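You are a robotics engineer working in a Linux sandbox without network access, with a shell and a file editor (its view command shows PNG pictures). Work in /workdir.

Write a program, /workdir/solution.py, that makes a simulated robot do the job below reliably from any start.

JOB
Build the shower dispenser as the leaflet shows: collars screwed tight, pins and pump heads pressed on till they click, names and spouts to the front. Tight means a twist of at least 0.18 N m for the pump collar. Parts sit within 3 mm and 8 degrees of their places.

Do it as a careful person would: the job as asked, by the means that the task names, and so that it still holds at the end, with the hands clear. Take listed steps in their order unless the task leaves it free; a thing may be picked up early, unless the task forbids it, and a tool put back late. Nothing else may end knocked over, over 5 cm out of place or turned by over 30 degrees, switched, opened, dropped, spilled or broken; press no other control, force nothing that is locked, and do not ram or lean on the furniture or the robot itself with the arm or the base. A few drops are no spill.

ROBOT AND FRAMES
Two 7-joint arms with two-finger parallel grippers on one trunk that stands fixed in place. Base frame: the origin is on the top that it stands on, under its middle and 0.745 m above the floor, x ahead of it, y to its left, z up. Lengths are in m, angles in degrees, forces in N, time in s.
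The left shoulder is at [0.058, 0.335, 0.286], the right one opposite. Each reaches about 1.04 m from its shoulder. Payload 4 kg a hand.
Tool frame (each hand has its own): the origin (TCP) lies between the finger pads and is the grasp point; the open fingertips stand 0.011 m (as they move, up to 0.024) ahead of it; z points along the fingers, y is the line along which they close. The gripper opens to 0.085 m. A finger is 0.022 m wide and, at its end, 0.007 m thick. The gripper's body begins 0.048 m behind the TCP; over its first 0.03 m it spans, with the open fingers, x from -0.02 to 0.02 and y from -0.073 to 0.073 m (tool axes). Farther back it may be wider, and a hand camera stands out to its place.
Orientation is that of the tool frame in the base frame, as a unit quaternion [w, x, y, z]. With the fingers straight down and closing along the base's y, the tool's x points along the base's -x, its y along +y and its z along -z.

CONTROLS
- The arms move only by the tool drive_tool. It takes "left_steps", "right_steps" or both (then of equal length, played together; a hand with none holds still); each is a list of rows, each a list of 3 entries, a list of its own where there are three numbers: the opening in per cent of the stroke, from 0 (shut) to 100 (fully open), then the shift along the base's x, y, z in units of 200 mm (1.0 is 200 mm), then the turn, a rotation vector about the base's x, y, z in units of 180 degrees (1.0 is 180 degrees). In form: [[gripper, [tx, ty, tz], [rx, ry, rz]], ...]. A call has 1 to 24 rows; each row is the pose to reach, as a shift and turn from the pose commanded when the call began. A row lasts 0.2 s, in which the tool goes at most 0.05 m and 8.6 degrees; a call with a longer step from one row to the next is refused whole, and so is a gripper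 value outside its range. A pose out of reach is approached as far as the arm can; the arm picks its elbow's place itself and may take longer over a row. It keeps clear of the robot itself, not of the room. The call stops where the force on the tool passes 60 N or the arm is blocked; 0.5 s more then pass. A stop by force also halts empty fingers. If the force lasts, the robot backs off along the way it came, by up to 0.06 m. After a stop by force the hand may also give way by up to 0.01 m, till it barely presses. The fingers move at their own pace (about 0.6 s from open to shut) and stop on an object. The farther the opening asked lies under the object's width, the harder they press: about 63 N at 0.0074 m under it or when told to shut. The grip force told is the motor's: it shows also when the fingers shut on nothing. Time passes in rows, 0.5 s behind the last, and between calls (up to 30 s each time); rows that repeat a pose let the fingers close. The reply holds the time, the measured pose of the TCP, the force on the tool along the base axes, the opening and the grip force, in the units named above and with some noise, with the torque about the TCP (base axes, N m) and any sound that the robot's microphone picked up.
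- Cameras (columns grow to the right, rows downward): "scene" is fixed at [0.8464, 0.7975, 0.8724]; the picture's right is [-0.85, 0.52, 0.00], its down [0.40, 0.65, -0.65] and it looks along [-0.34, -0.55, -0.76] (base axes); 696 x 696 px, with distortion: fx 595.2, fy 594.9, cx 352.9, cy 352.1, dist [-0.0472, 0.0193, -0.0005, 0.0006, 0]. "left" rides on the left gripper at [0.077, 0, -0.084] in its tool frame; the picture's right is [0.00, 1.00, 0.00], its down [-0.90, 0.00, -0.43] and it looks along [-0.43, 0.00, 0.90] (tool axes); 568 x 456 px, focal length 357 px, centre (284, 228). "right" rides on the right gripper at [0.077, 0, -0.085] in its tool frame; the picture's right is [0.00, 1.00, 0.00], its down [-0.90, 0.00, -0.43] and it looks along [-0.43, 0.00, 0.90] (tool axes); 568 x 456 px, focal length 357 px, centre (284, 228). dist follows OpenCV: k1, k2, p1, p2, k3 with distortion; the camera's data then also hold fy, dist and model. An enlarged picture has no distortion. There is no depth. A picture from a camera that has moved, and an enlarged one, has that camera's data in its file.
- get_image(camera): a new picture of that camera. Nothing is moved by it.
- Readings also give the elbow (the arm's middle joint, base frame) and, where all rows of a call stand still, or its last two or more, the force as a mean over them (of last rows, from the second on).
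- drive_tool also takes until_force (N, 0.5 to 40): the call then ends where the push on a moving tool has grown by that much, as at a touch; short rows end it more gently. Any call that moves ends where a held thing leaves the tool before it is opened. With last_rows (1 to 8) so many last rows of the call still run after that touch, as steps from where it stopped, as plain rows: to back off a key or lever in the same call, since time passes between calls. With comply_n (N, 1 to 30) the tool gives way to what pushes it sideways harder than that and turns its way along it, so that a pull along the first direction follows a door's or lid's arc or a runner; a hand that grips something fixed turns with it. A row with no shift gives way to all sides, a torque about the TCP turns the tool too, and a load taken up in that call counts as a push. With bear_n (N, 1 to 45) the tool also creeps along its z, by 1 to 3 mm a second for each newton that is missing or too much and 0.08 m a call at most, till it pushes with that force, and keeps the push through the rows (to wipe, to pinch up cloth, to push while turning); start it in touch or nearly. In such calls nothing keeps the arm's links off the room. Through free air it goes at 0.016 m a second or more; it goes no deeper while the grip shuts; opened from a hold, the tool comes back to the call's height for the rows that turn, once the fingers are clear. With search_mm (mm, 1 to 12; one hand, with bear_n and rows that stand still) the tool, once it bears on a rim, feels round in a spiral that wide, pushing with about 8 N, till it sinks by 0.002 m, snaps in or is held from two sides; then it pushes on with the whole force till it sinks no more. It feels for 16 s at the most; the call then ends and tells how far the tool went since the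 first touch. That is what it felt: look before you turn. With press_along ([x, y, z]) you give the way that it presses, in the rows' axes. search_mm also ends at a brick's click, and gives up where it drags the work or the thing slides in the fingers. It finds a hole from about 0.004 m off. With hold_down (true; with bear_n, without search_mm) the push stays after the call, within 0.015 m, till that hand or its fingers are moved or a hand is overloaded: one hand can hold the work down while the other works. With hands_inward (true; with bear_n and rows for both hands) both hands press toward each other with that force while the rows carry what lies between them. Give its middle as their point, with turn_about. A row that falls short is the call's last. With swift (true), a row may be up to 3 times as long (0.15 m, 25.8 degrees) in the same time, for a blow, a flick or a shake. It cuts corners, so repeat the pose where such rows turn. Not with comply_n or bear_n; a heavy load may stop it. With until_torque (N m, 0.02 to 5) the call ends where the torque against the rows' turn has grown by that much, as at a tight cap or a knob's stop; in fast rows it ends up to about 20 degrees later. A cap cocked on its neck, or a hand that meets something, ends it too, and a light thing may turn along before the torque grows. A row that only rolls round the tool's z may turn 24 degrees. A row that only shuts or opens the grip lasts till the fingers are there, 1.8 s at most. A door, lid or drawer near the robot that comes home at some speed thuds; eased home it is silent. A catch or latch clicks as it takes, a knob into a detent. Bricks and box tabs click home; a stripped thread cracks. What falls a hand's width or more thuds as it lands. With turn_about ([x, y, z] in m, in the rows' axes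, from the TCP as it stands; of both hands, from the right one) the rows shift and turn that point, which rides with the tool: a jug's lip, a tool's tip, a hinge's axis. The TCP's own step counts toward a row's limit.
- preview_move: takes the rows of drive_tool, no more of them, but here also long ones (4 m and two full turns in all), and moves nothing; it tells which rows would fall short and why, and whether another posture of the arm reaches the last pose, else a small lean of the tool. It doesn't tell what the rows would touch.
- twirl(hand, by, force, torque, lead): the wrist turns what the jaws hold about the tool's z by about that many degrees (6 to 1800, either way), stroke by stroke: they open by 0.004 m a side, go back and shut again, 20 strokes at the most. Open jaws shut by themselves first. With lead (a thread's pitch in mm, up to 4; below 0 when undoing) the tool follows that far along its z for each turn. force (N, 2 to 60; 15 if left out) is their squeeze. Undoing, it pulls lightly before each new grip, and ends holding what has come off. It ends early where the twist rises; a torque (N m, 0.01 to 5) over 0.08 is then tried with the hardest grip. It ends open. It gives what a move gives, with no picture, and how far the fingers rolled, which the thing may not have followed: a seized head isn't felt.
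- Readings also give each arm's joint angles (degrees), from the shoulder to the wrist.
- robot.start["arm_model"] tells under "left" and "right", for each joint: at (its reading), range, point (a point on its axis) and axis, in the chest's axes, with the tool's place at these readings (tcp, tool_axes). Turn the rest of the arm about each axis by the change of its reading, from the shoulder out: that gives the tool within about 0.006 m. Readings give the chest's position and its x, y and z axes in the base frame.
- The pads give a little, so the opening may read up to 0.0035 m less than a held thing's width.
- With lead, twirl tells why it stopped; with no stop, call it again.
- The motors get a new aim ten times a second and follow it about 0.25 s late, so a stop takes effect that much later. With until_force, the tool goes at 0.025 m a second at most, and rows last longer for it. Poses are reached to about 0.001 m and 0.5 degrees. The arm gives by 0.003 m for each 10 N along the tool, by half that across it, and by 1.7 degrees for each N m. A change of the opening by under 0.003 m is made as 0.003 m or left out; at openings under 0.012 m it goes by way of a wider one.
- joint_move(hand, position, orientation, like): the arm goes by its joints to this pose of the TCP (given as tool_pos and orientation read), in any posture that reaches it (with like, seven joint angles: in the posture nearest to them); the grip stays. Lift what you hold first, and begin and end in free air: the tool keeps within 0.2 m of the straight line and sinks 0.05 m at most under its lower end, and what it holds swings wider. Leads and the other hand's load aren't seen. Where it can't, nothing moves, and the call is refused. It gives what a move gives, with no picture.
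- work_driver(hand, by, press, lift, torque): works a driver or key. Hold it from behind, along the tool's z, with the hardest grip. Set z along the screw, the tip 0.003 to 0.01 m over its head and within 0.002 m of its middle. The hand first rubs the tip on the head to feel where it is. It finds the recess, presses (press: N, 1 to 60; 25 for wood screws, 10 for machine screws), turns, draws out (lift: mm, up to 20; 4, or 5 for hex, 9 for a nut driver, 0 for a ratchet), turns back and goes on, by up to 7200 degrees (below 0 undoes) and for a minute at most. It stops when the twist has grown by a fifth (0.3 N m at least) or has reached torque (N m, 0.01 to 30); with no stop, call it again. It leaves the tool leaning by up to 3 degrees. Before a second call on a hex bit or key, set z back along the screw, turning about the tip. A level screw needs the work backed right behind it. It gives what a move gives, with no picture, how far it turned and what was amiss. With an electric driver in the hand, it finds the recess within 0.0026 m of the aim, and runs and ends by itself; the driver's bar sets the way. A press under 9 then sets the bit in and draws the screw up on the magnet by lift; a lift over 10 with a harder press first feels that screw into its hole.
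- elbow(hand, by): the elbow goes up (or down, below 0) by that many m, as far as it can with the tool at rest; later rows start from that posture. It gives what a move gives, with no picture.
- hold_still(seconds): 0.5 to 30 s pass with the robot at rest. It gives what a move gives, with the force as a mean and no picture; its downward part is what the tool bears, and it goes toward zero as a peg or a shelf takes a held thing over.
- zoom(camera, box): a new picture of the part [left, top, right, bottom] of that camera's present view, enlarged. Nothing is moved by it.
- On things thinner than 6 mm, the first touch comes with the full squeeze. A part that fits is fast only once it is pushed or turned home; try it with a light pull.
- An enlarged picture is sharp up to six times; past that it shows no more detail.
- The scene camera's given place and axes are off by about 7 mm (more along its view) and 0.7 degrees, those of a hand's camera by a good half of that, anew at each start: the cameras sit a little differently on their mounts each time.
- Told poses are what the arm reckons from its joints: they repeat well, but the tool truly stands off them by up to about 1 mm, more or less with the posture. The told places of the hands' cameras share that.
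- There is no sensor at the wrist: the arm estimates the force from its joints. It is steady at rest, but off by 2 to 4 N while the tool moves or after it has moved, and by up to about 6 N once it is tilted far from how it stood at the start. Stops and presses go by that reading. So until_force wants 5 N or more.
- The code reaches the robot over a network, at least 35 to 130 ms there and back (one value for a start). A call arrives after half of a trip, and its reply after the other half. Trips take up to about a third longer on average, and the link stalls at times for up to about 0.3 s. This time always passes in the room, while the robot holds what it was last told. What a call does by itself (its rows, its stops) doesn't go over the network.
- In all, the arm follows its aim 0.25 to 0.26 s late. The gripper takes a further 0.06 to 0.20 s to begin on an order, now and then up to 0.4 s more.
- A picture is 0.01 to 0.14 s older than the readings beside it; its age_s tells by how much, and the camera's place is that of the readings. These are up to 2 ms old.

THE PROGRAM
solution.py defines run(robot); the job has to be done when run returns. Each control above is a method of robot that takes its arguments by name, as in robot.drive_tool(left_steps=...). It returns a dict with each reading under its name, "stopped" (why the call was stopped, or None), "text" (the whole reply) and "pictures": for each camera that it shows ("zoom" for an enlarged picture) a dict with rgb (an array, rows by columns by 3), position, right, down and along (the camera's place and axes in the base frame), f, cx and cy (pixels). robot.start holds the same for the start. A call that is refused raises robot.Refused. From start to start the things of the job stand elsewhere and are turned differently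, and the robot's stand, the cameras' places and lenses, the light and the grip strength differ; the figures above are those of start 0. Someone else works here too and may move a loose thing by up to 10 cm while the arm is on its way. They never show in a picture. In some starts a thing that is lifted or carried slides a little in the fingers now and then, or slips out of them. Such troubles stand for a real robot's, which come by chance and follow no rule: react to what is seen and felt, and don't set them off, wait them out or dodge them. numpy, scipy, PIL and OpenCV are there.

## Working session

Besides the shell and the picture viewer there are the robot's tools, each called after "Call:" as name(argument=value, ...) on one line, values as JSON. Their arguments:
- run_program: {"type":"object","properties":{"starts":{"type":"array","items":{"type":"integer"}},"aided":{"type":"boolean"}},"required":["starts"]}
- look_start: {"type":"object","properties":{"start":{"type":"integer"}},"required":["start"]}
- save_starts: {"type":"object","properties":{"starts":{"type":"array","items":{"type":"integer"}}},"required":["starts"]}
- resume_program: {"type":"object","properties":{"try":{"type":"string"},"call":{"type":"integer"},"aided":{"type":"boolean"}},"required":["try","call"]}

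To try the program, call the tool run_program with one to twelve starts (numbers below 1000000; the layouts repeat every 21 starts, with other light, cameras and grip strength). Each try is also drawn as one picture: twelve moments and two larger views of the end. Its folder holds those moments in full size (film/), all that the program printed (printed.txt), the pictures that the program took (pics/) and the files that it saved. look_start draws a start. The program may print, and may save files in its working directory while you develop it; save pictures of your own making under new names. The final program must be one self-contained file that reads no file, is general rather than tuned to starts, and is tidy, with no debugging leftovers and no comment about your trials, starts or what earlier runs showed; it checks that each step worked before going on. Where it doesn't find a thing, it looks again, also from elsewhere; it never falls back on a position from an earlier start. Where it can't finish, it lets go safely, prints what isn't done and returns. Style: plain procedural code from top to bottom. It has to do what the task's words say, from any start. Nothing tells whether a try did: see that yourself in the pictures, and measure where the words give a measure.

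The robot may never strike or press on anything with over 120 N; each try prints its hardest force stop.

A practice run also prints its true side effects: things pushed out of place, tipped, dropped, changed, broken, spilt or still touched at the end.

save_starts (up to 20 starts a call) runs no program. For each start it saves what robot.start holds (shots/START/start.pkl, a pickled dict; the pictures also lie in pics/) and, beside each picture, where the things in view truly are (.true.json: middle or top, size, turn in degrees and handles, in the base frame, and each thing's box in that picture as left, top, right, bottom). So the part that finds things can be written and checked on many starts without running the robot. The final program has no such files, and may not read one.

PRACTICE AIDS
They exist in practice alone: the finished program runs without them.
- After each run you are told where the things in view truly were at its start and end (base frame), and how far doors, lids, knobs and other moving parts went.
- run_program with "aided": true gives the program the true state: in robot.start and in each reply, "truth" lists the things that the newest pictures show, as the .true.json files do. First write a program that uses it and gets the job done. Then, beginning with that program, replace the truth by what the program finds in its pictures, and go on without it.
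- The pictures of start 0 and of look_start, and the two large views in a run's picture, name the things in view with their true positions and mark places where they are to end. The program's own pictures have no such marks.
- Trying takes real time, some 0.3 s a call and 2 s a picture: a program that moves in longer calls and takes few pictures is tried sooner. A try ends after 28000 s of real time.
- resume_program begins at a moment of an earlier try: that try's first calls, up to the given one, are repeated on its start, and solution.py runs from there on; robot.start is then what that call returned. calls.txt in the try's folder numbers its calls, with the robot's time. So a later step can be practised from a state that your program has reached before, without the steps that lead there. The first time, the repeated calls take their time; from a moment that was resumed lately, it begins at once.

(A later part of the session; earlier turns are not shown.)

```bash
cd /workdir && cat dev/p8_work.py
```

```text
# ---------------------------------------------------------------- picking up

def step_aside(hand, part):
    """Move the hand a little to the side for a second view of a part, to the dispenser's front if it can. Tells whether there was room."""
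    start, world, options = ARMS[hand]['aim'], obstacles(hand), []
    for rank, (x, y) in enumerate(((60, 0), (40, 0), (-45, 0), (0, 45), (0, -45))):
        T = shift(*WORK[:3, :3] @ [x, y, 12]) @ start
        view = dict(LENSES[hand], told=T @ MOUNT, blockers=[(fingers(width(hand)), T)])
        options.append((0.08 * rank - min(share_shown(view, part['body'], part['pose'], standing(part)), 0.7), T))
    for _, T in sorted(options, key=first):
        q = settle(hand, joints(hand)[None], T)[0]
        if len(postures(hand, T)[0]) and room(hand, q) > 8 and way_room(hand, joints(hand), q, hand_cloud(width(hand))[::3], world) > 8:
            return not glide(hand, T)
    return False


def locate(part, views, pose, shifts, slack):
    """Fit a part freely to the views, from the best of the shifts from a pose. Gives how well it agrees, and the pose."""
    others, body, best = standing(part), part['body'], (0.0, None)
    scores = np.mean([scan(view, body, pose, shifts, slack, others) for view in views], 0) - 0.004 / slack * np.linalg.norm(shifts * [1, 1, 0.2], axis=1)
    for _ in range(3):
        start = shifts[scores.argmax()]
        scores[np.linalg.norm(shifts - start, axis=1) < 4 * slack] = -1
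        T = fit([(view, body) for view in views], shift(*start) @ pose, (2, 2, 3, 3, 3, 4), slack * np.array([3, 2.4, 2]), others)[0]
        T = fit([(view, body) for view in views], T, (2, 2, 3, 3, 3, 4), (1, 0.7, 0.5, 0.4, 0.3), others)[0]
        colour = 'paper' if part['colour'] == 'black' else part['colour']
        score = np.average([agreement(view, body, colour, T, others) for view in views], weights=[share_shown(view, body, T, others) + 0.05 for view in views])
        if score > best[0] + 0.02:
            best = score, T
    return best


def measure(part, hand, least=LIKELY):
    """Look from two sides at a part that is in the dispenser and note its pose. Tells whether it was seen there."""
    wide, views = snap(hand, around(BASE, WORK)), [snap(hand, around(part['body'], part['pose'], 15))]
    if step_aside(hand, part):
        views.append(snap(hand, around(part['body'], part['pose'], 15)))
    sight_base([wide] + views)
    pose, near, heights = part['pose'], np.arange(-2, 2.1, 0.5), np.arange(-2, min(part['entry'], 30) + 3) - offset(part)[2]
    found = [locate(part, views, pose, lattice(near, near, heights), 0.5)]
    if found[0][0] < CERTAIN:
        found.append(locate(part, views, pose, lattice(range(-10, 11, 2), range(-44, 45, 2), heights[::2]) @ WORK[:3, :3].T, 1.2))
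    if found[0][0] < PLAIN and part['kind'] == 'plate':
        shifts = lattice((-1, 0, 1), range(-8, 9), heights) @ WORK[:3, :3].T
        found += [locate(part, views, tipped(part, pose, 'x', tilt), shifts, 0.8) for tilt in (-24, -12, 12, 24)]
    score, T = max(found, key=lambda pair: pair[0] + 0.05 * (pair is found[0]))
    log('measured', _s(T), score)
    if score > least:
        put_down(part, None, T, views[-1])
    return score > least


def examine(part, hand, view, way, T):
    """Look at a loose part from a second side too, and see whether it lies otherwise than at T. Gives how well it agrees, the way and the pose."""
    here, core, views = ARMS[hand]['aim'], where(part), [view]
    if step_aside(hand, part):
        views.append(snap(hand, around(part['body'], part['pose'], 22)))
        glide(hand, here)
    best = noted = weigh(views, part, way, T)
    for view in views:
        best = max(best, weigh(views, part, *recognise(part, view, core, 12)[1:]), key=first)
    for view in views:
        if 0.25 < best[0] < PLAIN:
            aslant = weigh(views, part, *recognise_anyhow(part, view, core)[1:])
            if aslant[0] > best[0] and max(gap(aslant[2], best[2])) > 4:
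                best = aslant
    log('examined', noted[0], best[0], _s(best[1]), _s(best[2]))
    return best if best[0] > noted[0] + 0.04 else noted


def inspect(part, hand):
    """Look at a part from where the hand stands and note how it lies. Tells whether it is where it was thought to be."""
    way, core, score = part['rest'], where(part), 0.0
    if way:
        view, others = snap(hand, around(part['body'], part['pose'], 22)), standing(part)
        score, T = refine_anyhow(view, part, part['pose'], others) if way is part['anyhow'] else refine(view, part, way, part['pose'], others)
        log('inspected', score, _s(way), _s(T))
        if score < PLAIN or part['lost_near'] is not None:
            score, way, T = examine(part, hand, view, way, T)
    else:
        here = ARMS[hand]['aim']
        seen = measure(part, hand)
        glide(hand, here)
        if seen:
            return True
    if score < CERTAIN:
        lose(part, core if part['lost_near'] is None else part['lost_near'])
        part['mistaken'].append(core)
        if seek(part, snap(hand), np.vstack([tiles(core, 1), over_dispenser()]), max(score + 0.05, SURE), True):
            if score < DOUBTFUL or np.linalg.norm(where(part) - core) > 10:
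                return False
        if score < DOUBTFUL:
            return False
        part['mistaken'].pop()
    put_down(part, way, T, view)
    return True


def lose(part, near):
    part.update(pose=None, grip=None, lost_near=np.array([near[0], near[1], MAT_TOP]))


def review(part, hand):
    """Look at the loose things round a part, and search for those that are gone. Tells whether the hand has stayed where it was."""
    view, gone = snap(hand), []
    for other in PARTS:
        way, T = other['rest'], other['pose']
        if other is not part and way and way is not other['anyhow'] and T is not None and np.linalg.norm(where(other) - where(part)) < 170:
            others = standing(other)
            if share_shown(view, way['body'], T, others) > 0.75:
                score, T = refine(view, other, way, T, others)
                log('review', other['name'], score, gap(T, other['pose'])) if score < 0.75 else 0
                if score > CERTAIN:
                    put_down(other, way, T)
                elif score < 0.35 and not other['done']:
                    lose(other, where(other))
                    gone.append(other)
    gone = [other for other in gone if not seek(other, view, tiles(other['lost_near'], 1))]
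    if gone:
        survey(gone)
    return not gone


def find(part):
    """Look for a part that is not where it was: with the scene camera, then from above."""
    lost, view = part['lost_near'] is not None, overview()
    if any(seek(part, view, spots, SURE, lost) for spots in regions(lost)):
        return True
    part['lost_near'] = part['lost_near'] if lost else WORK[:3, 3].copy()
    stations = apply(WORK, [(x, y, 0) for x, y in ((50, 0), (50, -250), (50, 250), (-90, 0), (-90, -300), (-90, 300), (50, -480), (50, 480))])
    stations = sorted([part['lost_near'], *stations], key=lambda station: np.linalg.norm(station - part['lost_near']))
    for (skip, least, anyhow), station in itertools.product(((0, SURE, lost), (4, DOUBTFUL, True)), stations):
        hand = look_from(station, 380, skip)
        if hand:
            view = snap(hand)
            if any(seek(part, view, spots, least, anyhow) for spots in regions(anyhow)):
                return True
    return False


def back_off(hand):
    """Draw the hand back along its fingers."""
    T = ARMS[hand]['aim']
    return glide(hand, T @ shift(0, 0, -20), 10) or glide(hand, T @ shift(0, 0, -HOVER))


def come_over(part):
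    """Plan a part's next leg, and bring the hand over the part till a close look bears the plan out. Gives the leg, or None."""
    seen, leg, before, looks = False, None, None, 0
    for _ in range(24):
        if part['pose'] is None and not find(part):
            return None
        leg, before = plan(part, leg if leg and max(gap(before, part['pose'])) < 20 else None), part['pose']
        if leg is None:
            hand = looks < 2 and look_from(where(part), 220, 3 * looks, part)
            if not hand:
                return None
            seen = inspect(part, hand) and review(part, hand)
            looks += seen
            continue
        hand, hover = leg['hand'], part['pose'] @ leg['G'] @ shift(0, 0, -HOVER)
        far, turned = gap(tool(hand), hover)
        if seen and far < 15 and turned < 12:
            return leg
        open_to(hand, leg['opening'])
        arrived = use(hand) and travel(hand, hover)
        if not arrived:
            part['failed'] += [(hand, part['pose'] @ leg['G'])] * 3
        seen = arrived and inspect(part, hand) and review(part, hand)
    return None


def holding(part, leg):
    return max(leg['across'] - part['squeeze'], 0) + 1 < width(leg['hand']) < leg['across'] + 3.5


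def still_there(part, hand):
    """Whether a last look from close by shows a part where it was noted."""
    way, others = part['rest'], standing(part)
    body, colour = (way['body'], colour_of(part, way)) if way else (part['body'], 'paper')
    view = snap(hand, around(part['body'], part['pose'], 15))
    T = fit([(view, body)], part['pose'], (1.5, 1.5, 1, 1, 1, 1.5), (1.5, 1, 0.7, 0.5), others)[0]
    score, shown = agreement(view, body, colour, T, others), share_shown(view, body, T, others)
    log('last look', score, shown, gap(T, part['pose']))
    return score > 0.5 or shown < 0.15


def take(part, leg):
    """Grip a part and lift it. Tells whether the hand got hold of it."""
    hand, hold = leg['hand'], part['pose'] @ leg['G']
    open_to(hand, leg['opening'])
    if not glide(hand, hold @ shift(0, 0, -30), 20, until_force=10) and (mishaps(part, hand, hold) > 4 or still_there(part, hand)):
        glide(hand, hold, 4.5, until_force=7)
    missed = apply(inverse(hold), tool(hand)[:3, 3])
    if missed[2] > -1.5:
        set_opening(hand, leg['across'] - part['squeeze'])
        if holding(part, leg):
            T, lift = ARMS[hand]['aim'], lift_height(part)
            part.update(grip=shift(-missed[0], 0, -missed[2]) @ inverse(leg['G']), pose=None, mistaken=[])
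            glide(hand, raised(T, 12), 6) or glide(hand, raised(T, lift), 25)
            return True
        set_opening(hand, leg['opening'])
    part['failed'].append((hand, hold))
    glide(hand, hold @ shift(0, 0, -HOVER), 15)
    return False


# ---------------------------------------------------------------- putting down

def held(part, view):
    return view['tool'] @ part['grip']


def look_in_hand(part, view):
    """See how a part sits in the fingers. Tells whether it is there."""
    body, axes, expected = part['body'], view['tool'], held(part, view)
    T = fit([(view, body)], expected, (1.5, 0.3, 0.5, 0.7, 1.5, 1), (1.5, 1.2, 0.8, 0.5, 0.3, 0.3), axes=axes)[0]
    score = agreement(view, body, part['colour'], T)
    if score < SURE or gap(T, expected)[0] > 1.5:
        reach = 8 + int(0.3 * np.abs(apply(part['grip'], corners(body))[:, 0]).max())
        shifts = lattice(range(-reach, reach + 1), [0], range(-10, 15)) @ axes[:3, :3].T
        pivot = axes @ shift(0, 0, 14)
        turned = [pivot @ turn('y', tilt) @ inverse(pivot) @ expected for tilt in range(-30, 31, 3)]
        scores = np.array([scan(view, body, U, shifts, 0.8) for U in turned]) - 0.04 / reach * np.linalg.norm(shifts, axis=1)
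        for row in np.argsort(-scores.max(1))[:4]:
            U = shift(*shifts[scores[row].argmax()]) @ turned[row]
            U = fit([(view, body)], U, (3, 0.3, 3, 0.7, 4, 1), (1.5, 1.2, 0.8, 0.5, 0.3, 0.3), axes=axes)[0]
            agrees = agreement(view, body, part['colour'], U) - 0.03
            if agrees > score:
                score, T = agrees, U
    if score > 0.4:
        part['grip'] = inverse(axes) @ T
    return score > 0.4


def sight_base(views, in_hand=()):
    """Note the pose of the dispenser, with all that sits in it, as a hand's camera sees it from where it stands."""
    others = [thing for thing in standing() if thing is not FIXED['base']] + list(in_hand)
    level, shifts = levelled(WORK), 0.5 * lattice(range(-7, 8), range(-7, 8), [0])
    scores = np.mean([scan(view, BASE, level, shifts, 0.5, others) for view in views], 0) - 0.01 * np.linalg.norm(shifts, axis=1)
    T = fit([(view, BASE) for view in views], shift(*shifts[scores.argmax()]) @ level, (3, 3, 1.5, 0.15, 0.15, 1), (1.2, 1, 0.8, 0.6, 0.5, 0.4), others)[0]
    for part in PARTS:
        if part['pose'] is not None and part['rest'] is None:
            part['pose'] = T @ inverse(WORK) @ part['pose']
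    set_base(T)


def sight_place(part, hand):
    """Look at a held part and at its place. Gives how the place is shifted by the part under it, or None if the held part is not seen."""
    below, mouth = part['onto'], raised(WORK @ part['place'], min(part['entry'], 30))
    wide = snap(hand, around(BASE, WORK))
    close = snap(hand, np.vstack([around(part['body'], tool(hand) @ part['grip']), around(part['body'], mouth)]))
    if not look_in_hand(part, close):
        return None
    in_hand = [(part['body']['solids'], held(part, close))]
    sight_base([wide, close], in_hand)
    if not below:
        return np.eye(4)
    others, top = standing(below) + in_hand, [0, 0, below['body']['hi'][2]]
    T = align(close, below['body'], below['pose'], 0.3, others=others)
    below['pose'] = fit([(close, below['body'])], T, (2, 2, 0.1, 0.2, 0.2, 0.5), (1, 0.7, 0.5, 0.4, 0.3), others)[0]
    return shift(*(apply(below['pose'], top) - apply(WORK @ below['place'], top))[:2], 0)


def as_it_hangs(part, world):
    """Goals on the mat for a held part, with the fingers straight down however it may sit in them."""
    for spot, yaw in itertools.product(free_spots(world), range(0, 360, 60)):
        T = turn('z', yaw) @ DOWN @ part['grip']
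        under = np.r_[apply(T, part['core'])[:2], placed(part_cloud(part), [T])[:, 2].min()]
        yield dict(pose=shift(*spot - under) @ T, way=part['anyhow'], entry=10, drop=30)


def choose_goal(part, leg, keep=True):
    """Keep a leg's goal if the part can go there as it now sits in the fingers, or else choose another. Tells whether there is one."""
    PLANNED.clear()
    world, G = surroundings(part), inverse(part['grip'])
    home = goals_at(part, WORK @ part['place']) * (keep and not leg['goal']['way'])
    stops = (goal for T, way in stopovers(part, world) for goal in goals_at(part, T, way))
    for goals in ([leg['goal']] * keep, home, stops, as_it_hangs(part, world)):
        best = np.inf
        for goal in sorted(goals, key=lambda goal: (goal['pose'] @ G)[2, 2]):
            lean = angle((goal['pose'] @ G)[:3, 2], [0, 0, -1])
            if lean < 77 and lean / 20 + 0.5 < best:
                cost, height = landing(part, leg['hand'], G, leg['across'], goal, world)
                if cost + lean / 20 < best:
                    best, choice = cost + lean / 20, dict(goal=goal, height=height)
        if best < np.inf:
            leg.update(choice)
            return True
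    return False


def feel_round(hand):
    """Feel round for the way in, from where a held part bears on a rim."""
    drive(hand, [ARMS[hand]['aim']] * 2, bear_n=10, search_mm=3, press_along=[0, 0, -1])
    ARMS[hand]['aim'] = tool(hand)


def push_home(hand, most):
    """Push straight down from a touch, harder and harder up to most newtons. Tells whether a click was heard."""
    start, clicks = tool(hand), STATE['clicks']
    for _ in range(16):
        lacking = most - STATE['reply'][hand + '_ft_force'][2]
        if lacking < 0 or STATE['clicks'] > clicks or tool(hand)[2, 3] < start[2, 3] - 18:
            break
        drift = (tool(hand) - start)[:2, 3]
        if glide(hand, shift(*-0.6 * drift, -np.clip(0.3 * lacking, 1.5, 4)) @ ARMS[hand]['aim']):
            break
    glide(hand, frame(np.r_[start[:2, 3], tool(hand)[2, 3]], start[:3, :3]))
    return STATE['clicks'] > clicks


def lower(part, leg, T, attempt):
    """Lower a held part till the tool is at T or the part stops. Tells whether it may be let go there."""
    hand, goal = leg['hand'], leg['goal']
    if glide(hand, raised(T, goal['entry'] + 6), 5, until_force=7) and tool(hand)[2, 3] > T[2, 3] + goal['entry'] + 8:
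        return False
    glide(hand, raised(T, leg['height']), 4, until_force=7)
    if not goal['way'] and holding(part, leg):
        if tool(hand)[2, 3] - T[2, 3] > goal['drop'] + 1 + 5 * part['clicks'] * (not attempt):
            feel_round(hand)
        if part['clicks'] and tool(hand)[2, 3] - T[2, 3] < part['entry'] - 4 * (part['kind'] == 'pin') + 1:
            part['fast'] = push_home(hand, 50 if T[2, 2] < -0.95 else 14)
    short = tool(hand)[2, 3] - T[2, 3]
    log('short', short)
    if short < leg['height'] - 1 and not part['clicks']:
        glide(hand, raised(ARMS[hand]['aim'], leg['height'] - short))
    return part['fast'] or holding(part, leg) and short < (leg['height'] + 10 if goal['way'] else goal['drop'] + 1)


def let_go(part, leg):
    set_opening(leg['hand'], leg['across'] + LET_GO)
    near = tool(leg['hand'])[:3, 3]
    back_off(leg['hand'])
    lose(part, near)


def put(part, leg):
    """Carry a held part to its leg's goal, or else to a stopover, and let it go there. Tells whether that was done."""
    hand, tries = leg['hand'], 0
    for _ in range(10):
        goal = leg['goal']
        arrived = holding(part, leg) and travel(hand, raised(goal['pose'] @ inverse(part['grip']), goal['entry'] + 30), part)
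        if not holding(part, leg):
            return False
        if arrived and not goal['way']:
            error = sight_place(part, hand)
        else:
            error = np.eye(4) if look_in_hand(part, snap(hand, around(part['body'], tool(hand) @ part['grip'], 15))) else None
        if not choose_goal(part, leg, tries < 4):
            return False
        if arrived and (error is not None or goal['way']) and leg['goal'] is goal:
            there = goal['pose'] if goal['way'] else error @ goal['pose']
            T = there @ inverse(part['grip'])
            if lower(part, leg, T, tries):
                let_go(part, leg)
                if goal['way'] is not part['anyhow']:
                    put_down(part, goal['way'], there)
                return True
            glide(hand, raised(T, goal['entry'] + 30), 15)
            if goal['way']:
                FIXED['unknown thing %d' % len(FIXED)] = [rod(25, 0, 25)], shift(*apply(there, part['core'])[:2], MAT_TOP)
        tries = 0 if tries == 4 else tries + 1
    return False


# ---------------------------------------------------------------- checking and fastening

def offset(part):
    """How far a part is off its place, in the work frame."""
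    return apply(inverse(WORK) @ part['pose'], part['core']) - apply(part['place'], part['core'])


def askew(part):
    """By how many degrees a part is turned or tilted from its place."""
    T = inverse(WORK) @ part['pose']
    turned = abs(wrap(heading(T[:, 0]) * part['turns'])) / max(part['turns'], 1)
    return max(turned, angle(T[:3, 2], [0, 0, 1]))


def seated(part):
    """Whether a part sits in its place, or as far in as it goes before it is pressed or screwed home."""
    if part['pose'] is None or part['rest']:
        return False
    aside, high, slack = np.linalg.norm(offset(part)[:2]), offset(part)[2], 1.5 * bool(part['onto'] or part['fast'])
    return aside < 2.7 + slack and askew(part) < 6 + slack and high < 2.7 + (part['rests_at'] + 6) * bool(part['rests_at']) * (not part['fast'])


def come_upright(part, tips, opening):
    """Bring a hand with its fingers straight down over a part in the dispenser, and look at the part.

    Gives the hand and the pose that has the fingertips on the part's axis at the height tips over the mat, or None.
    """
    world, options = surroundings(part), []
    for hand, yaw in itertools.product(HANDS, range(0, 360, 30)):
        T = WORK @ shift(*part['place'][:2, 3], tips + fingertip(opening)) @ turn('z', yaw) @ DOWN
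        if hand_room(T, opening - 2, opening, world) > 0.5:
            cost = max(arm_cost(raised(T, up), hand, world) for up in (0, HOVER))
            options.append((cost + (hand != STATE['busy']) + gap(tool(hand), T)[1] / 200, hand, T))
    for cost, hand, T in sorted(options, key=first)[:3]:
        open_to(hand, opening)
        if cost < np.inf and use(hand) and travel(hand, raised(T, HOVER)) and measure(part, hand):
            if not seated(part):
                return None
            top = apply(part['pose'], [0, 0, part['body']['hi'][2]])
            T = frame(np.r_[top[:2], WORK[2, 3] + tips + fingertip(opening)], T[:3, :3])
            glide(hand, raised(T, HOVER - 15))
            return hand, T
    return None


def press(part):
    """Press a pin or a head home with the shut fingertips."""
    stance = come_upright(part, part['place'][2, 3] + part['body']['hi'][2], 0)
    if stance:
        hand, T = stance
        glide(hand, raised(T, offset(part)[2] + 8), 15)
        glide(hand, raised(T, -3), 4, until_force=7)
        part['fast'] = push_home(hand, 52) or tool(hand)[2, 3] < T[2, 3] + 1.5
        back_off(hand)


TWIST, LEAST_TWIST = 0.3, 0.23
PITCH = 3.0
SWEEP = 120


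def roll_to(hand, place, wrist):
    """Roll the upright tool till its last joint stands at the angle wrist, and bring it to the place."""
    start, by = ARMS[hand]['aim'], wrist - ARMS[hand]['sense'][6] * joints(hand)[6]
    count = int(abs(by) / 7) + 1
    shares = (np.arange(count) + 1) / count
    upright = (turn('z', heading(start[:, 0]) + 180) @ DOWN)[:3, :3]
    drive(hand, [frame(start[:3, 3] + k * (place - start[:3, 3]), upright) @ turn('z', k * by) for k in shares])


def tighten(part):
    """Screw a collar down till the twist has risen to TWIST, in strokes that keep the wrist far from its limits."""
    stance = come_upright(part, 108.7, 42)
    if stance:
        hand, T = stance
        high = offset(part)[2]
        roll_to(hand, ARMS[hand]['aim'][:3, 3], -SWEEP / 2)
        if not glide(hand, raised(frame(T[:3, 3], ARMS[hand]['aim'][:3, :3]), np.clip(high - 3, 0, 4)), 8, until_force=10):
            for _ in range(13):
                stopped = command('twirl', hand=hand, by=SWEEP, force=20, torque=TWIST, lead=PITCH)['stopped']
                ARMS[hand].update(aim=tool(hand), opening=width(hand))
                log('stroke', joints(hand), six(inverse(WORK) @ tool(hand)))
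                if stopped:
                    slips_at = re.search(r'about ([0-9.]+) N m', stopped)
                    part['fast'] = 'torque asked' in stopped or bool(slips_at) and float(slips_at[1]) >= LEAST_TWIST
                    break
                high -= PITCH * SWEEP / 360
                roll_to(hand, raised(T, np.clip(high - 3, 0, 4))[:3, 3], -SWEEP / 2)
        back_off(hand)
```

```bash
cd /workdir && ls runs/022_start19 | head -20; ls runs/022_start19 | wc -l; grep -n "MOVED\|blocked" runs/022_start19/log.txt | head -40 | cut -c1-220; cat dev/x0.py
```

```text
log.txt
pics
printed.txt
solution.py
texts.txt
v001.pkl
v002.pkl
v003.pkl
v004.pkl
v005.pkl
v006.pkl
v007.pkl
v008.pkl
v009.pkl
v010.pkl
v011.pkl
v012.pkl
v013.pkl
v014.pkl
v015.pkl
183
269: 136  220.7   ## joint_move {'stopped': 'stopped (left hand): the arm was blocked (hand on something outside); the commanded pose is now the measured o', 'stopped (left hand)': 'the arm was blocked (hand on something
270: 136  220.7   MOVED joint_move refill bottle [ -41. -242.   52.] -> [  10. -260.   52.] tilt 0 0 yaw -30.0 -39.0 in tool [ 337.  -98. -248.] dist 380
271: 136  220.7   MOVED joint_move name plate [ 169. -339.   15.] -> [ 201. -388.   15.] tilt 0 0 yaw 45.0 36.0 in tool [ 422.  -34. -299.] dist 575
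272: 136  220.7   MOVED joint_move dosing pump [-36. 176.  66.] -> [ 80. 152.  66.] tilt 0 0 yaw 45.0 36.0 in tool [ 365. -298. -332.] dist 194
273: 136  220.7   MOVED joint_move refill bottle [ -67. -349.   52.] -> [ -33. -360.   52.] tilt 0 0 yaw 134.0 125.0 in tool [ 320.  -50. -218.] dist 468
274: 136  220.7   MOVED joint_move name plate [ 169. -257.   15.] -> [ 227. -226.   15.] tilt 0 0 yaw 45.0 36.0 in tool [ 508.  -75. -332.] dist 466
275: 136  220.7   MOVED joint_move dosing pump [-36. 258.  66.] -> [ 94. 233.  66.] tilt 0 0 yaw 45.0 36.0 in tool [ 371. -335. -349.] dist 241
276: 136  220.7   MOVED joint_move refill bottle [ -36. -175.   52.] -> [  25. -193.   52.] tilt 0 0 yaw 45.0 36.0 in tool [ 344. -130. -263.] dist 323
277: 136  220.7   MOVED joint_move name plate [ 169. -339.   15.] -> [ 214. -307.   15.] tilt 0 0 yaw 45.0 36.0 in tool [ 502.  -38. -315.] dist 517
278: 136  220.7   MOVED joint_move dosing pump [-36. 340.  66.] -> [106. 314.  66.] tilt 0 0 yaw 45.0 36.0 in tool [ 377. -374. -365.] dist 303
279: 136  220.7   MOVED joint_move locking bar [154.   1.  13.] -> [238. -50.  13.] tilt 0 0 yaw 45.0 36.0 in tool [ 441. -193. -361.] dist 378
280: 136  220.7   MOVED joint_move drip trough [  32. -260.    8.] -> [  79. -288.    8.] tilt 0 0 yaw 45.0 36.0 in tool [ 374.  -73. -271.] dist 440
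281: 136  220.7   MOVED joint_move drip grid [ 106. -259.   11.] -> [ 151. -299.   11.] tilt 0 0 yaw 45.0 36.0 in tool [ 403.  -73. -294.] dist 479
282: 136  220.7   MOVED joint_move pump collar [ 29. 176.  10.] -> [143. 143.  10.] tilt 0 0 yaw 45.0 36.0 in tool [ 403. -279. -357.] dist 273
283: 136  220.7   MOVED joint_move pump head [108. 175.   9.] -> [221. 130.   9.] tilt 0 0 yaw 45.0 36.0 in tool [ 435. -274. -382.] dist 338
284: 136  220.7   MOVED joint_move pump collar [ 29. 176.  10.] -> [143. 228.  10.] tilt 0 0 yaw 45.0 48.0 in tool [ 486. -295. -369.] dist 300
285: 136  220.7   MOVED joint_move pump head [108. 175.   9.] -> [234. 211.   9.] tilt 0 0 yaw 45.0 36.0 in tool [ 516. -278. -399.] dist 368
288: 138  225.6   ## joint_move {'stopped': 'stopped (left hand): the arm was blocked (hand on something outside); the commanded pose is now the measured o', 'stopped (left hand)': 'the arm was blocked (hand on something
289: 138  225.6   MOVED joint_move refill bottle [  10. -260.   52.] -> [  22. -251.   52.] tilt 0 0 yaw -39.0 -43.0 in tool [329.  98. -52.] dist 298
290: 138  225.6   MOVED joint_move name plate [ 201. -388.   15.] -> [ 205. -390.   15.] tilt 0 0 yaw 36.0 32.0 in tool [602.  28. -61.] dist 478
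291: 138  225.6   MOVED joint_move dosing pump [ 80. 152.  66.] -> [118. 156.  66.] tilt 0 0 yaw 36.0 33.0 in tool [  30. -288.   72.] dist 199
292: 138  225.6   MOVED joint_move refill bottle [ -33. -360.   52.] -> [ -27. -348.   52.] tilt 0 0 yaw 125.0 121.0 in tool [381. 213. -85.] dist 391
293: 138  225.6   MOVED joint_move name plate [ 227. -226.   15.] -> [ 242. -231.   15.] tilt 0 0 yaw 36.0 32.0 in tool [ 483. -122.  -13.] dist 371
294: 138  225.6   MOVED joint_move dosing pump [ 94. 233.  66.] -> [137. 235.  66.] tilt 0 0 yaw 36.0 32.0 in tool [ -30. -363.   96.] dist 267
295: 138  225.6   MOVED joint_move refill bottle [  25. -193.   52.] -> [  42. -186.   52.] tilt 0 0 yaw 36.0 32.0 in tool [285.  32. -31.] dist 241
296: 138  225.6   MOVED joint_move name plate [ 214. -307.   15.] -> [ 224. -310.   15.] tilt 0 0 yaw 36.0 32.0 in tool [543. -47. -37.] dist 420
297: 138  225.6   MOVED joint_move dosing pump [106. 314.  66.] -> [155. 316.  66.] tilt 0 0 yaw 36.0 32.0 in tool [ -89. -439.  120.] dist 342
298: 138  225.6   MOVED joint_move locking bar [238. -50.  13.] -> [263. -55.  13.] tilt 0 0 yaw 36.0 33.0 in tool [ 338. -272.   38.] dist 302
299: 138  225.6   MOVED joint_move drip trough [  79. -288.    8.] -> [  89. -283.    8.] tilt 0 0 yaw 36.0 32.0 in tool [413.  53. -49.] dist 353
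300: 138  225.6   MOVED joint_move drip grid [ 151. -299.   11.] -> [ 162. -300.   11.] tilt 0 0 yaw 36.0 32.0 in tool [484.   2. -43.] dist 386
301: 138  225.6   MOVED joint_move pump collar [143. 143.  10.] -> [181. 142.  10.] tilt 0 0 yaw 36.0 32.0 in tool [  91. -342.   79.] dist 260
302: 138  225.6   MOVED joint_move pump head [221. 130.   9.] -> [257. 125.   9.] tilt 0 0 yaw 36.0 33.0 in tool [ 167. -400.   86.] dist 307
303: 138  225.6   MOVED joint_move pump collar [143. 228.  10.] -> [186. 227.  10.] tilt 0 0 yaw 48.0 45.0 in tool [  18. -410.  103.] dist 312
304: 138  225.6   MOVED joint_move pump head [234. 211.   9.] -> [275. 206.   9.] tilt 0 0 yaw 36.0 33.0 in tool [ 108. -476.  110.] dist 356
328: 148  242.0   MOVED drive_tool refill bottle [  22. -251.   52.] -> [  17. -251.   54.] tilt 0 6 yaw -43.0 -43.0 in tool [ -0.  54. -12.] dist 62
338: 152  257.6  MOVED drive_tool refill bottle [  16. -250.   54.] -> [   2. -250.   56.] tilt 5 18 yaw -43.0 -42.0 in tool [  0. -14.  -2.] dist 70
339: 153  258.6   MOVED drive_tool refill bottle [   2. -250.   56.] -> [  19. -250.   52.] tilt 18 0 yaw -42.0 -42.0 in tool [ 1. 19. 68.] dist 120
343: 158  264.9   MOVED drive_tool refill bottle [  42. -186.   52.] -> [   1. -176.   51.] tilt 0 45 yaw 32.0 30.0 in tool [16.  2.  5.] dist 83
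403: 198  338.5    MOVED drive_tool refill bottle [   2. -176.   51.] -> [  -5. -174.   48.] tilt 45 53 yaw 30.0 30.0 in tool [  1.  -7. -49.] dist 208
412: 202  341.5   MOVED drive_tool refill bottle [  -3. -169.   49.] -> [  -6. -169.   47.] tilt 53 57 yaw 30.0 29.0 in tool [-0. -1. -6.] dist 207
import pickle as _pk,time as _tm,sys as _sys,traceback as _tb
import warnings;warnings.filterwarnings('ignore')
np.set_printoptions(precision=2,suppress=True,linewidth=170)
_LOG=open('log.txt','w');_TXT=open('texts.txt','w');_N=dict(calls=0,pic=0,depth=0)
def six(T): return np.r_[T[:3,3],Rotation.from_matrix(T[:3,:3]).as_euler('xyz',degrees=True)]
def log(*a): print('%4d %6.1f'%(_N['calls'],STATE['reply']['time_s']),' '*_N['depth'],*a,file=_LOG,flush=True)
def _s(v):
    if isinstance(v,dict) and 'by_holder' in v: return 'way%d'%([i for k in KINDS.values() for i,w in enumerate(k['rests']) if w is v]+[-1])[0]
    if isinstance(v,dict) and 'across' in v: return 'leg'
    if isinstance(v,dict): return v.get('name') or ('{'+','.join('%s:%s'%(k,_s(x)) for k,x in v.items() if k not in('body','holder','solids'))+'}' if 'P' not in v else 'body')
    if isinstance(v,np.ndarray) and v.shape==(4,4): return 'W'+str(six(inverse(WORK)@v).round(1))
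    if isinstance(v,np.ndarray) and v.size>12: return 'arr%s'%(v.shape,)
    if isinstance(v,list) and len(v)>5: return 'list'
    if isinstance(v,(tuple,list)): return '('+','.join(_s(x) for x in v[:6])+')'
    if isinstance(v,float): return '%.2f'%v
    return str(v)
def _trace(name):
    f=globals()[name]
    def g(*a,**k):
        t=_tm.process_time();_N['depth']+=1
        try: r=f(*a,**k)
        finally: _N['depth']-=1
        log(name,' '.join(_s(x) for x in a),'->',_s(r),'cpu%.1f'%(_tm.process_time()-t));return r
    globals()[name]=g
_command=command
def _track(old,new,name):
    h=STATE['busy'];Tn=tool(h);To=_N.get('tool',Tn);_N['tool']=Tn;w=width(h)
    for t in new:
        c=np.array(t['centre'])*1000;same=[o for o in old if o['name']==t['name']]
        if not same or any(np.linalg.norm(np.array(o['centre'])*1000-c)<1.8 and abs(o['tilt']-t['tilt'])<3 for o in same): continue
        gone=[o for o in same if not any(n['name']==t['name'] and np.linalg.norm(np.array(o['centre'])-n['centre'])<.0018 and abs(o['tilt']-n['tilt'])<3 for n in new)]
        if not gone: continue
        o=min(gone,key=lambda o:np.linalg.norm(np.array(o['centre'])*1000-c));b=np.array(o['centre'])*1000
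        rel=apply(inverse(Tn),c)-apply(inverse(To),b)
        if np.linalg.norm(rel)<2 and np.linalg.norm(Tn[:3,3]-c)<100: continue
        if name=='zoom' and np.linalg.norm(b-c)>110: continue
        log('MOVED',name,t['name'],apply(inverse(WORK),b).round(),'->',apply(inverse(WORK),c).round(),'tilt',o['tilt'],t['tilt'],'yaw',o['yaw'],t['yaw'],'in tool',rel.round(),'dist %.0f'%np.linalg.norm(Tn[:3,3]-c))
def command(name,**k):
    _N['calls']+=1
    try: r=_command(name,**k)
    except STATE['robot'].Refused as e: log('REFUSED',name,e);raise
    extra={a:b for a,b in r.items() if not a.startswith(('left_','right_','chest')) and a not in('text','pictures','time_s','truth') and b}
    h=STATE['busy']
    if name not in('zoom',): print(_N['calls'],name,{a:b for a,b in k.items() if 'steps' not in a},r['text'],file=_TXT,flush=True)
    extra={a:(b[:110] if isinstance(b,str) else b) for a,b in extra.items() if 'joints allow' not in a and 'so far' not in a and not a.startswith('stopped in')}
    if extra and name!='zoom': log('##',name,extra,r[h+'_ft_force'],r[h+'_gripper_width'],r[h+'_gripper_force'])
    if r.get('truth'): _track(_N.get('truth') or [],r['truth'],name);_N['truth']=r['truth']
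    return r
_snap=snap
def snap(*a):
    v=_snap(*a);_N['pic']+=1;v['id']=_N['pic']
    _pk.dump(dict(view={k:x for k,x in v.items() if k not in('soft','rgb','like')},jpg=cv2.imencode('.jpg',v['rgb'],[1,96,cv2.IMWRITE_JPEG_SAMPLING_FACTOR,cv2.IMWRITE_JPEG_SAMPLING_FACTOR_444])[1],call=_N['calls'],truth=_N.get('truth'),state=_state(),reply={k:x for k,x in STATE['reply'].items() if k!='pictures'}),open('v%03d.pkl'%v['id'],'wb'))
    log('snap',v['name'],'#%d'%v['id'],'f%.0f'%v['f']);return v
def _state():
    return dict(CASTS={k:list(c) for k,c in CASTS.items()},EYES=dict(EYES),FIXED=dict(FIXED),WORK=WORK.copy(),ARMS={h:dict(a) for h,a in ARMS.items()},busy=STATE['busy'],LENSES={n:dict(l,rgb=l['rgb'].shape,soft=None) for n,l in LENSES.items()},parts=[dict({k:x for k,x in p.items() if k not in KINDS[p['kind']] and k not in('rest','onto')},rest=None if p['rest'] is None else [i for i,w in enumerate(p['rests']) if w is p['rest']]) for p in PARTS])
_N['truth']=None
def _parts():
    for p in PARTS: log(p['name'],_s(p['pose']),[i for i,w in enumerate(p['rests']) if w is p['rest']],p['done'])

def restore(robot,blob):
    import base64,zlib
    s=_pk.loads(zlib.decompress(base64.b64decode(blob)))
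    CASTS.update(s.get('CASTS',{}));EYES.update(s['EYES']);FIXED.update(s['FIXED']);WORK[:]=s['WORK'];set_base(WORK.copy());ARMS.update(s['ARMS']);STATE.update(robot=robot,reply=robot.start,busy=s['busy'],steady=False,clicks=0)
    LENSES.update({n:dict(l,rgb=np.zeros(l['rgb'],'u1')) for n,l in s['LENSES'].items()});_N['calls']=s['call']
    PARTS[:]=kit();PARTS.extend(new_part('tube','tube','wood') for _ in s['parts'][len(PARTS):])
    for p,q in zip(PARTS,s['parts']): p.update({k:x for k,x in q.items() if k!='place'},rest=None if q['rest'] is None else p['rests'][q['rest'][0]] if q['rest'] else p['anyhow'])
def P(name): return [p for p in PARTS if p['name'].startswith(name)][0]
def feel(h,tag=''):
    r=STATE['reply'];log('feel',tag,six(inverse(WORK)@tool(h))[:3],'aim',six(inverse(WORK)@ARMS[h]['aim'])[:3],r[h+'_ft_force'],r[h+'_moment'],r[h+'_gripper_width'],r[h+'_gripper_force'])
for _n in 'calibrate travel look_from find_workplace recognise recognise_anyhow seek survey inspect find take put look_in_hand choose_goal feel_round push_home press tighten come_upright make_room get_ready'.split(): _trace(_n)
_plan=plan
def plan(p,e=None):
    t=_tm.process_time();l=_plan(p,e)
    log('plan',p['name'],l and (l['hand'],'%.1f'%l['cost'],l['opening'],_s(p['pose']@l['G']),_s(l['goal']['pose']@l['G']),'%.1f'%l['height'],bool(l['goal']['way'])),'cpu%.1f'%(_tm.process_time()-t));return l
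_sb=sight_base
def sight_base(*a):
    W=WORK.copy();_sb(*a);log('base',six(inverse(W)@WORK).round(1))
_fp=fit_part
def fit_part(p):
    if p is PARTS[0]: log(six(WORK),six(EYES['left']),six(EYES['right']));_parts()
    log('=====',p['name']);r=_fp(p);log('done' if r else 'FAILED',p['name'],_s(p['pose']));return r
_TR=dict(bottle='refill bottle',plate='name plate',pump='dosing pump',bar='locking bar',trough='drip trough',grid='drip grid',collar='pump collar',head='pump head')
_seen=set()
def _truth():
    for t in _N.get('truth') or []:
        c=np.array(t['centre'])*1000;mine=[p for p in PARTS if _TR.get(p['kind'])==t['name']]
        d=[np.linalg.norm(apply(p['pose'] if p['pose'] is not None else tool(STATE['busy'])@p['grip'],(p['body']['lo']+p['body']['hi'])/2)-c) for p in mine if p['pose'] is not None or p['grip'] is not None]
        key=(t['name'],tuple((c/8).round()))
        if min(d,default=99)>8 and key not in _seen and _N.get('ready'): _seen.add(key);log('TRUTH unknown',t['name'],apply(inverse(WORK),c).round(),t['yaw'],t['tilt'],'off %.0f'%min(d,default=99))
_snap2=snap
def snap(*a):
    v=_snap2(*a);_truth();return v
_gr=get_ready
def get_ready(r):
    x=_gr(r);_N['ready']=1;return x
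_run=run
def run(robot):
    try: _run(robot)
    except Exception: log(_tb.format_exc());raise
    finally: log('END cpu',_tm.process_time())
    snap('scene',around(BASE,WORK,30))
```

```bash
cd /workdir && sed -n 225,270p runs/022_start19/log.txt | cut -c1-230; cat dev/dv.py; ls runs/022_start19/pics | head; ls runs/022_start19/ | grep -v pkl
```

```text
 126  203.4     snap left #98 f1428
 126  203.4     recognise collar of the blue bottle left [694.55  96.95  24.  ] 18.25 -> (0.38,way0,W[188.3 199.1   0.   -0.    0.   43.9]) cpu0.4
 127  203.4     snap left #99 f1560
 127  203.4     recognise collar of the blue bottle left [558.43 113.45  24.  ] 18.25 -> (0.00,None,None) cpu0.4
 128  203.4     snap left #100 f1748
 128  203.4     recognise collar of the blue bottle left [414.05 -32.3   24.  ] 18.25 -> (0.00,None,None) cpu0.4
 129  203.4     snap left #101 f1300
 129  203.4     recognise collar of the blue bottle left [682.18 305.95  20.  ] 18.25 -> (0.83,way0,W[ 30.  339.8   0.   -0.   -0.   45. ]) cpu0.3
 129  203.4    seek collar of the blue bottle left arr(28, 3) 0.72 False -> True cpu4.2
 129  203.4   find collar of the blue bottle -> True cpu75.6
 130  211.7    travel left W[-570.5  224.4  418.   180.     0.   115. ] -> True cpu0.0
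 132  212.8    snap scene #102 f668
 133  212.8     snap scene #103 f3600
 133  212.8     recognise empty tube scene [486.93 183.57  24.  ] 11.78 -> (0.00,None,None) cpu0.1
 134  212.8     snap scene #104 f3574
 134  212.8     recognise empty tube scene [ 431.93 -146.43   24.  ] 11.78 -> (0.50,way0,W[ 172.2 -160.4   -0.     0.     0.    45.1]) cpu0.1
 134  212.8    seek empty tube scene arr(28, 3) -> False cpu0.6
 134  212.8    seek empty tube scene arr(47, 3) -> False cpu0.1
 134  212.8   survey (empty tube) -> None cpu0.8
 134  212.8  get_ready <__main__.Robot object at 0x7ff85b3b67b0> -> True cpu143.2
 134  212.8  [420.93  87.32  12.     0.     0.   -45.01] [-3.1  -0.46 -2.99  0.82 -0.07 -0.1 ] [ 0.97  2.06  1.25 -0.02 -0.05 -0.08]
 134  212.8  drip trough W[  33.3 -260.4   -0.1    0.    -0.   179.9] [0] False
 134  212.8  drip grid W[ 107.3 -260.6    0.1    0.1    0.1 -180. ] [0] False
 134  212.8  green name plate W[ 170.4 -340.3    0.    -0.    -0.1   -0.5] [0] False
 134  212.8  orange name plate W[ 170.4 -175.9    0.     0.    -0.1   -0.3] [0] False
 134  212.8  blue name plate W[ 170.4 -258.1    0.    -0.    -0.1   -0.4] [0] False
 134  212.8  green bottle W[ -39.9 -243.3   -0.    -0.1    0.1  105.3] [0] False
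 134  212.8  orange bottle W[ -65.9 -349.5   -0.    -0.1    0.1   88.5] [0] False
 134  212.8  blue bottle W[ -34.9 -175.3   -0.1   -0.1    0.1   89.9] [0] False
 134  212.8  locking bar W[ 155.3   -0.2   10.1    0.1    0.1 -180. ] [0] False
 134  212.8  first pin W[180.4 265.8  23.    0.   -0.   -0. ] [0] False
 134  212.8  second pin W[194.6 200.4   7.5  -0.   89.6 -40.4] [1] False
 134  212.8  pump of the green bottle W[-35.3 257.7  98.    0.1  -0.1  -0. ] [0] False
 134  212.8  pump of the orange bottle W[-35.3 340.   98.    0.2  -0.1  -0. ] [0] False
 134  212.8  pump of the blue bottle W[-35.3 175.4  98.    0.1  -0.   -0. ] [0] False
 134  212.8  collar of the green bottle W[ 17.4 259.9   0.    0.    0.    0. ] [0] False
 134  212.8  collar of the orange bottle W[ 30.4 175.6   0.   -0.   -0.    0. ] [0] False
 134  212.8  collar of the blue bottle W[ 30.  339.8   0.   -0.   -0.    0. ] [0] False
 134  212.8  head of the green bottle W[ 90.1 257.9   0.   -0.   -0.   -0. ] [0] False
 134  212.8  head of the orange bottle W[ 90.2 340.2   0.   -0.   -0.   -0.1] [0] False
 134  212.8  head of the blue bottle W[ 89.4 175.6  -0.    0.    0.    0. ] [0] False
 134  212.8  empty tube None [] True
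 134  212.8  ===== drip trough
 134  212.8  plan drip trough ('left', '3.4', 19.0, 'W[  53.8 -248.4   31.8 -180.     0.    89.9]', 'W[ 80.9  12.   37.9 180.    0.   90. ]', '0.0', False) cpu0.5
 136  220.7   ## joint_move {'stopped': 'stopped (left hand): the arm was blocked (hand on something outside); the commanded pose is now the measured o', 'stopped (left hand)': 'the arm was blocked (hand on something outside); the
 136  220.7   MOVED joint_move refill bottle [ -41. -242.   52.] -> [  10. -260.   52.] tilt 0 0 yaw -30.0 -39.0 in tool [ 337.  -98. -248.] dist 380
import itertools,numpy as np,cv2,pickle,glob,sys,time
from scipy.spatial.transform import Rotation
from PIL import Image
np.set_printoptions(precision=2,suppress=True,linewidth=170)
for _f in sorted(glob.glob('/workdir/dev/p[1-9]*.py')): exec(compile(open(_f).read(),_f,'exec'))
def load(d,n,ks=None):
    D=pickle.load(open(f'{d}/{n}.pkl','rb'))
    return [dict(as_view(p,D['hand']),r=D['r']) for k,p in enumerate(D['pics']) if ks is None or k in ks]
def draw(view,items,others=(),s=1):
    im=cv2.resize(view['rgb'],None,fx=s,fy=s,interpolation=cv2.INTER_CUBIC)
    for body,T in items:
        X,px,n,o,i=edge_points(view,body,T,others)
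        for p,oo in zip((px+.5)*s-.5,o): cv2.circle(im,tuple(int(round(a*16)) for a in p),8,(255,255,0) if oo else (255,0,255),-1,cv2.LINE_8,4)
    return im
def mont(ims,cols,out='/workdir/m.png',scale=1):
    h=max(i.shape[0] for i in ims);w=max(i.shape[1] for i in ims)
    M=np.zeros((h*((len(ims)+cols-1)//cols),w*cols,3),'u1')
    for k,i in enumerate(ims): M[k//cols*h:k//cols*h+i.shape[0],k%cols*w:k%cols*w+i.shape[1]]=i
    if scale!=1: M=cv2.resize(M,None,fx=scale,fy=scale,interpolation=cv2.INTER_AREA)
    Image.fromarray(M).save(out)
def six(T): return np.r_[T[:3,3],Rotation.from_matrix(T[:3,:3]).as_euler('xyz',degrees=True)]
def joint(items,reaches,eye='left',fixeye=False):
    """items: list of dict(views, make(params)->shape, par{}, free[], T, spread)"""
    for reach in reaches:
        n=6+sum(6+len(it.get('free',[])) for it in items);H=np.zeros((n,n));g=np.zeros(n);k=6;st=[]
        H[:6,:6]=np.diag(np.array([10,10,10,.02,.02,.02])**-2.)*(1e12 if fixeye else 1)
        for it in items:
            free=it.get('free',[]);par=it.get('par',{});b=it['make'](**par);T=it['T'];m=6+len(free);db=[]
            for f in free:
                for e in (.002,-.002):
                    b2=it['make'](**dict(par,**{f:par[f]+e}))
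                    if len(b2['P'])==len(b['P']):break
                else: b2=b
                db.append((b2,e))
            ws=[]
            for v in it['views']:
                X,way,e,w,idx=edge_rows(v,b,T,reach,it.get('others',()))
                if not len(X):continue
                C=camera(v);wl=way@C[:3,:3]
                J=np.zeros((len(X),n));J[:,:6]=-np.c_[wl,np.cross(apply(inverse(C),X),wl)]
                J[:,k:k+6]=np.c_[way,np.cross(X-T[:3,3],way)]
                for j,(b2,eps) in enumerate(db):
                    out=unit(X-apply(T,b['P'][idx]))
                    J[:,k+6+j]=((((b2['P']-b['P'])[idx]@T[:3,:3].T)+out*(b2['radius']-b['radius'])[idx,None])*way).sum(1)/eps
                ww=w/(.35+.5*reach)**2;H+=J.T@(J*ww[:,None]);g+=J.T@(ww*e);ws.append(np.c_[w,e])
            sp=np.array(it.get('spread',[5]*6),float);sp[3:]=np.radians(sp[3:])
            H[k:k+m,k:k+m]+=np.diag(np.r_[np.maximum(sp,1e-6),np.full(len(free),1.)]**-2);k+=m
            ws=np.vstack(ws);st.append((round(np.minimum(ws[:,0]*2.5,1).mean(),2).item(),round(np.sqrt((ws[:,0]*ws[:,1]**2).sum()/ws[:,0].sum()),3).item()))
        x=np.linalg.solve(H,g);sd=np.sqrt(np.diag(np.linalg.inv(H)));EYES[eye]=EYES.get(eye,np.eye(4))@nudge(np.eye(4),x[:6]);k=6
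        for it in items:
            it['T']=nudge(it['T'],x[k:k+6]);k+=6;it['sd']={}
            for f in it.get('free',[]): it['par'][f]+=x[k];it['sd'][f]=sd[k];k+=1
    print('eye',six(EYES[eye]),st)
    for it in items: print('  ',it.get('name',''),six(it['T']),' '.join('%s=%.2f(%.2f)'%(f,it['par'][f],it['sd'][f]) for f in it.get('free',[])))
import warnings;warnings.filterwarnings('ignore')
def rundir(r): return '/workdir/runs/'+r if isinstance(r,str) and not r.startswith('/') else r
def getv(r,n,restore=True):
    D=pickle.load(open('%s/v%03d.pkl'%(rundir(r),n),'rb'));rgb=cv2.imdecode(D['jpg'],1)
    v=dict(D['view'],rgb=rgb,like={},soft=cv2.GaussianBlur(np.sqrt(rgb.astype(np.float32)+12)*20,(0,0),0.8))
    if 'cast' not in v:
        v['cast']=0
        if CASTS.get('run')!=r:
            CASTS.clear();CASTS['run']=r
            for k in range(9,nlast(r),5):
                E=pickle.load(open('%s/v%03d.pkl'%(rundir(r),k),'rb'));white_balance(dict(E['view'],rgb=cv2.imdecode(E['jpg'],1)))
        white_balance(v)
    if restore:
        s=D['state'];EYES.clear();EYES.update(s['EYES']);FIXED.clear();FIXED.update(s['FIXED']);WORK[:]=s['WORK'];ARMS.update(s['ARMS']);STATE.update(reply=D['reply'],busy=s['busy'])
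        PARTS[:]=kit()
        PARTS.extend(new_part('tube','tube','wood') for _ in s['parts'][len(PARTS):])
        for p,q in zip(PARTS,s['parts']): p.update({k:x for k,x in q.items() if k not in('place',)},rest=None if q['rest'] is None else p['rests'][min(q['rest'][0],len(p['rests'])-1)] if q['rest'] else p['anyhow'])
    return v
def nlast(r): return len(glob.glob(rundir(r)+'/v*.pkl'))
def W(T): return six(inverse(WORK)@T).round(1)
def P(name): return [p for p in PARTS if p['name'].startswith(name)][0]
def log(*a): print(*a)
def _s(T): return W(T) if isinstance(T,np.ndarray) else ('way%d'%([i for k in KINDS.values() for i,w in enumerate(k['rests']) if w is T]+[-1])[0] if T else None)
_getv=getv
def getv(r,n,restore=True):
    v=_getv(r,n,restore)
    if restore:
        if 'mat' in FIXED and r[:3]<'021': FIXED['mat']=MAT['solids'],levelled(WORK)
        D=pickle.load(open('%s/v%03d.pkl'%(rundir(r),n),'rb'))
        LENSES.update({k:dict(l,rgb=np.zeros(l['rgb'],'u1')) for k,l in D['state']['LENSES'].items()})
    return v
def due(part): return True
000_left.json
000_left.png
000_right.json
000_right.png
000_scene.json
000_scene.png
007_zoom.json
007_zoom.png
010_zoom.json
010_zoom.png
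log.txt
pics
printed.txt
solution.py
texts.txt
```

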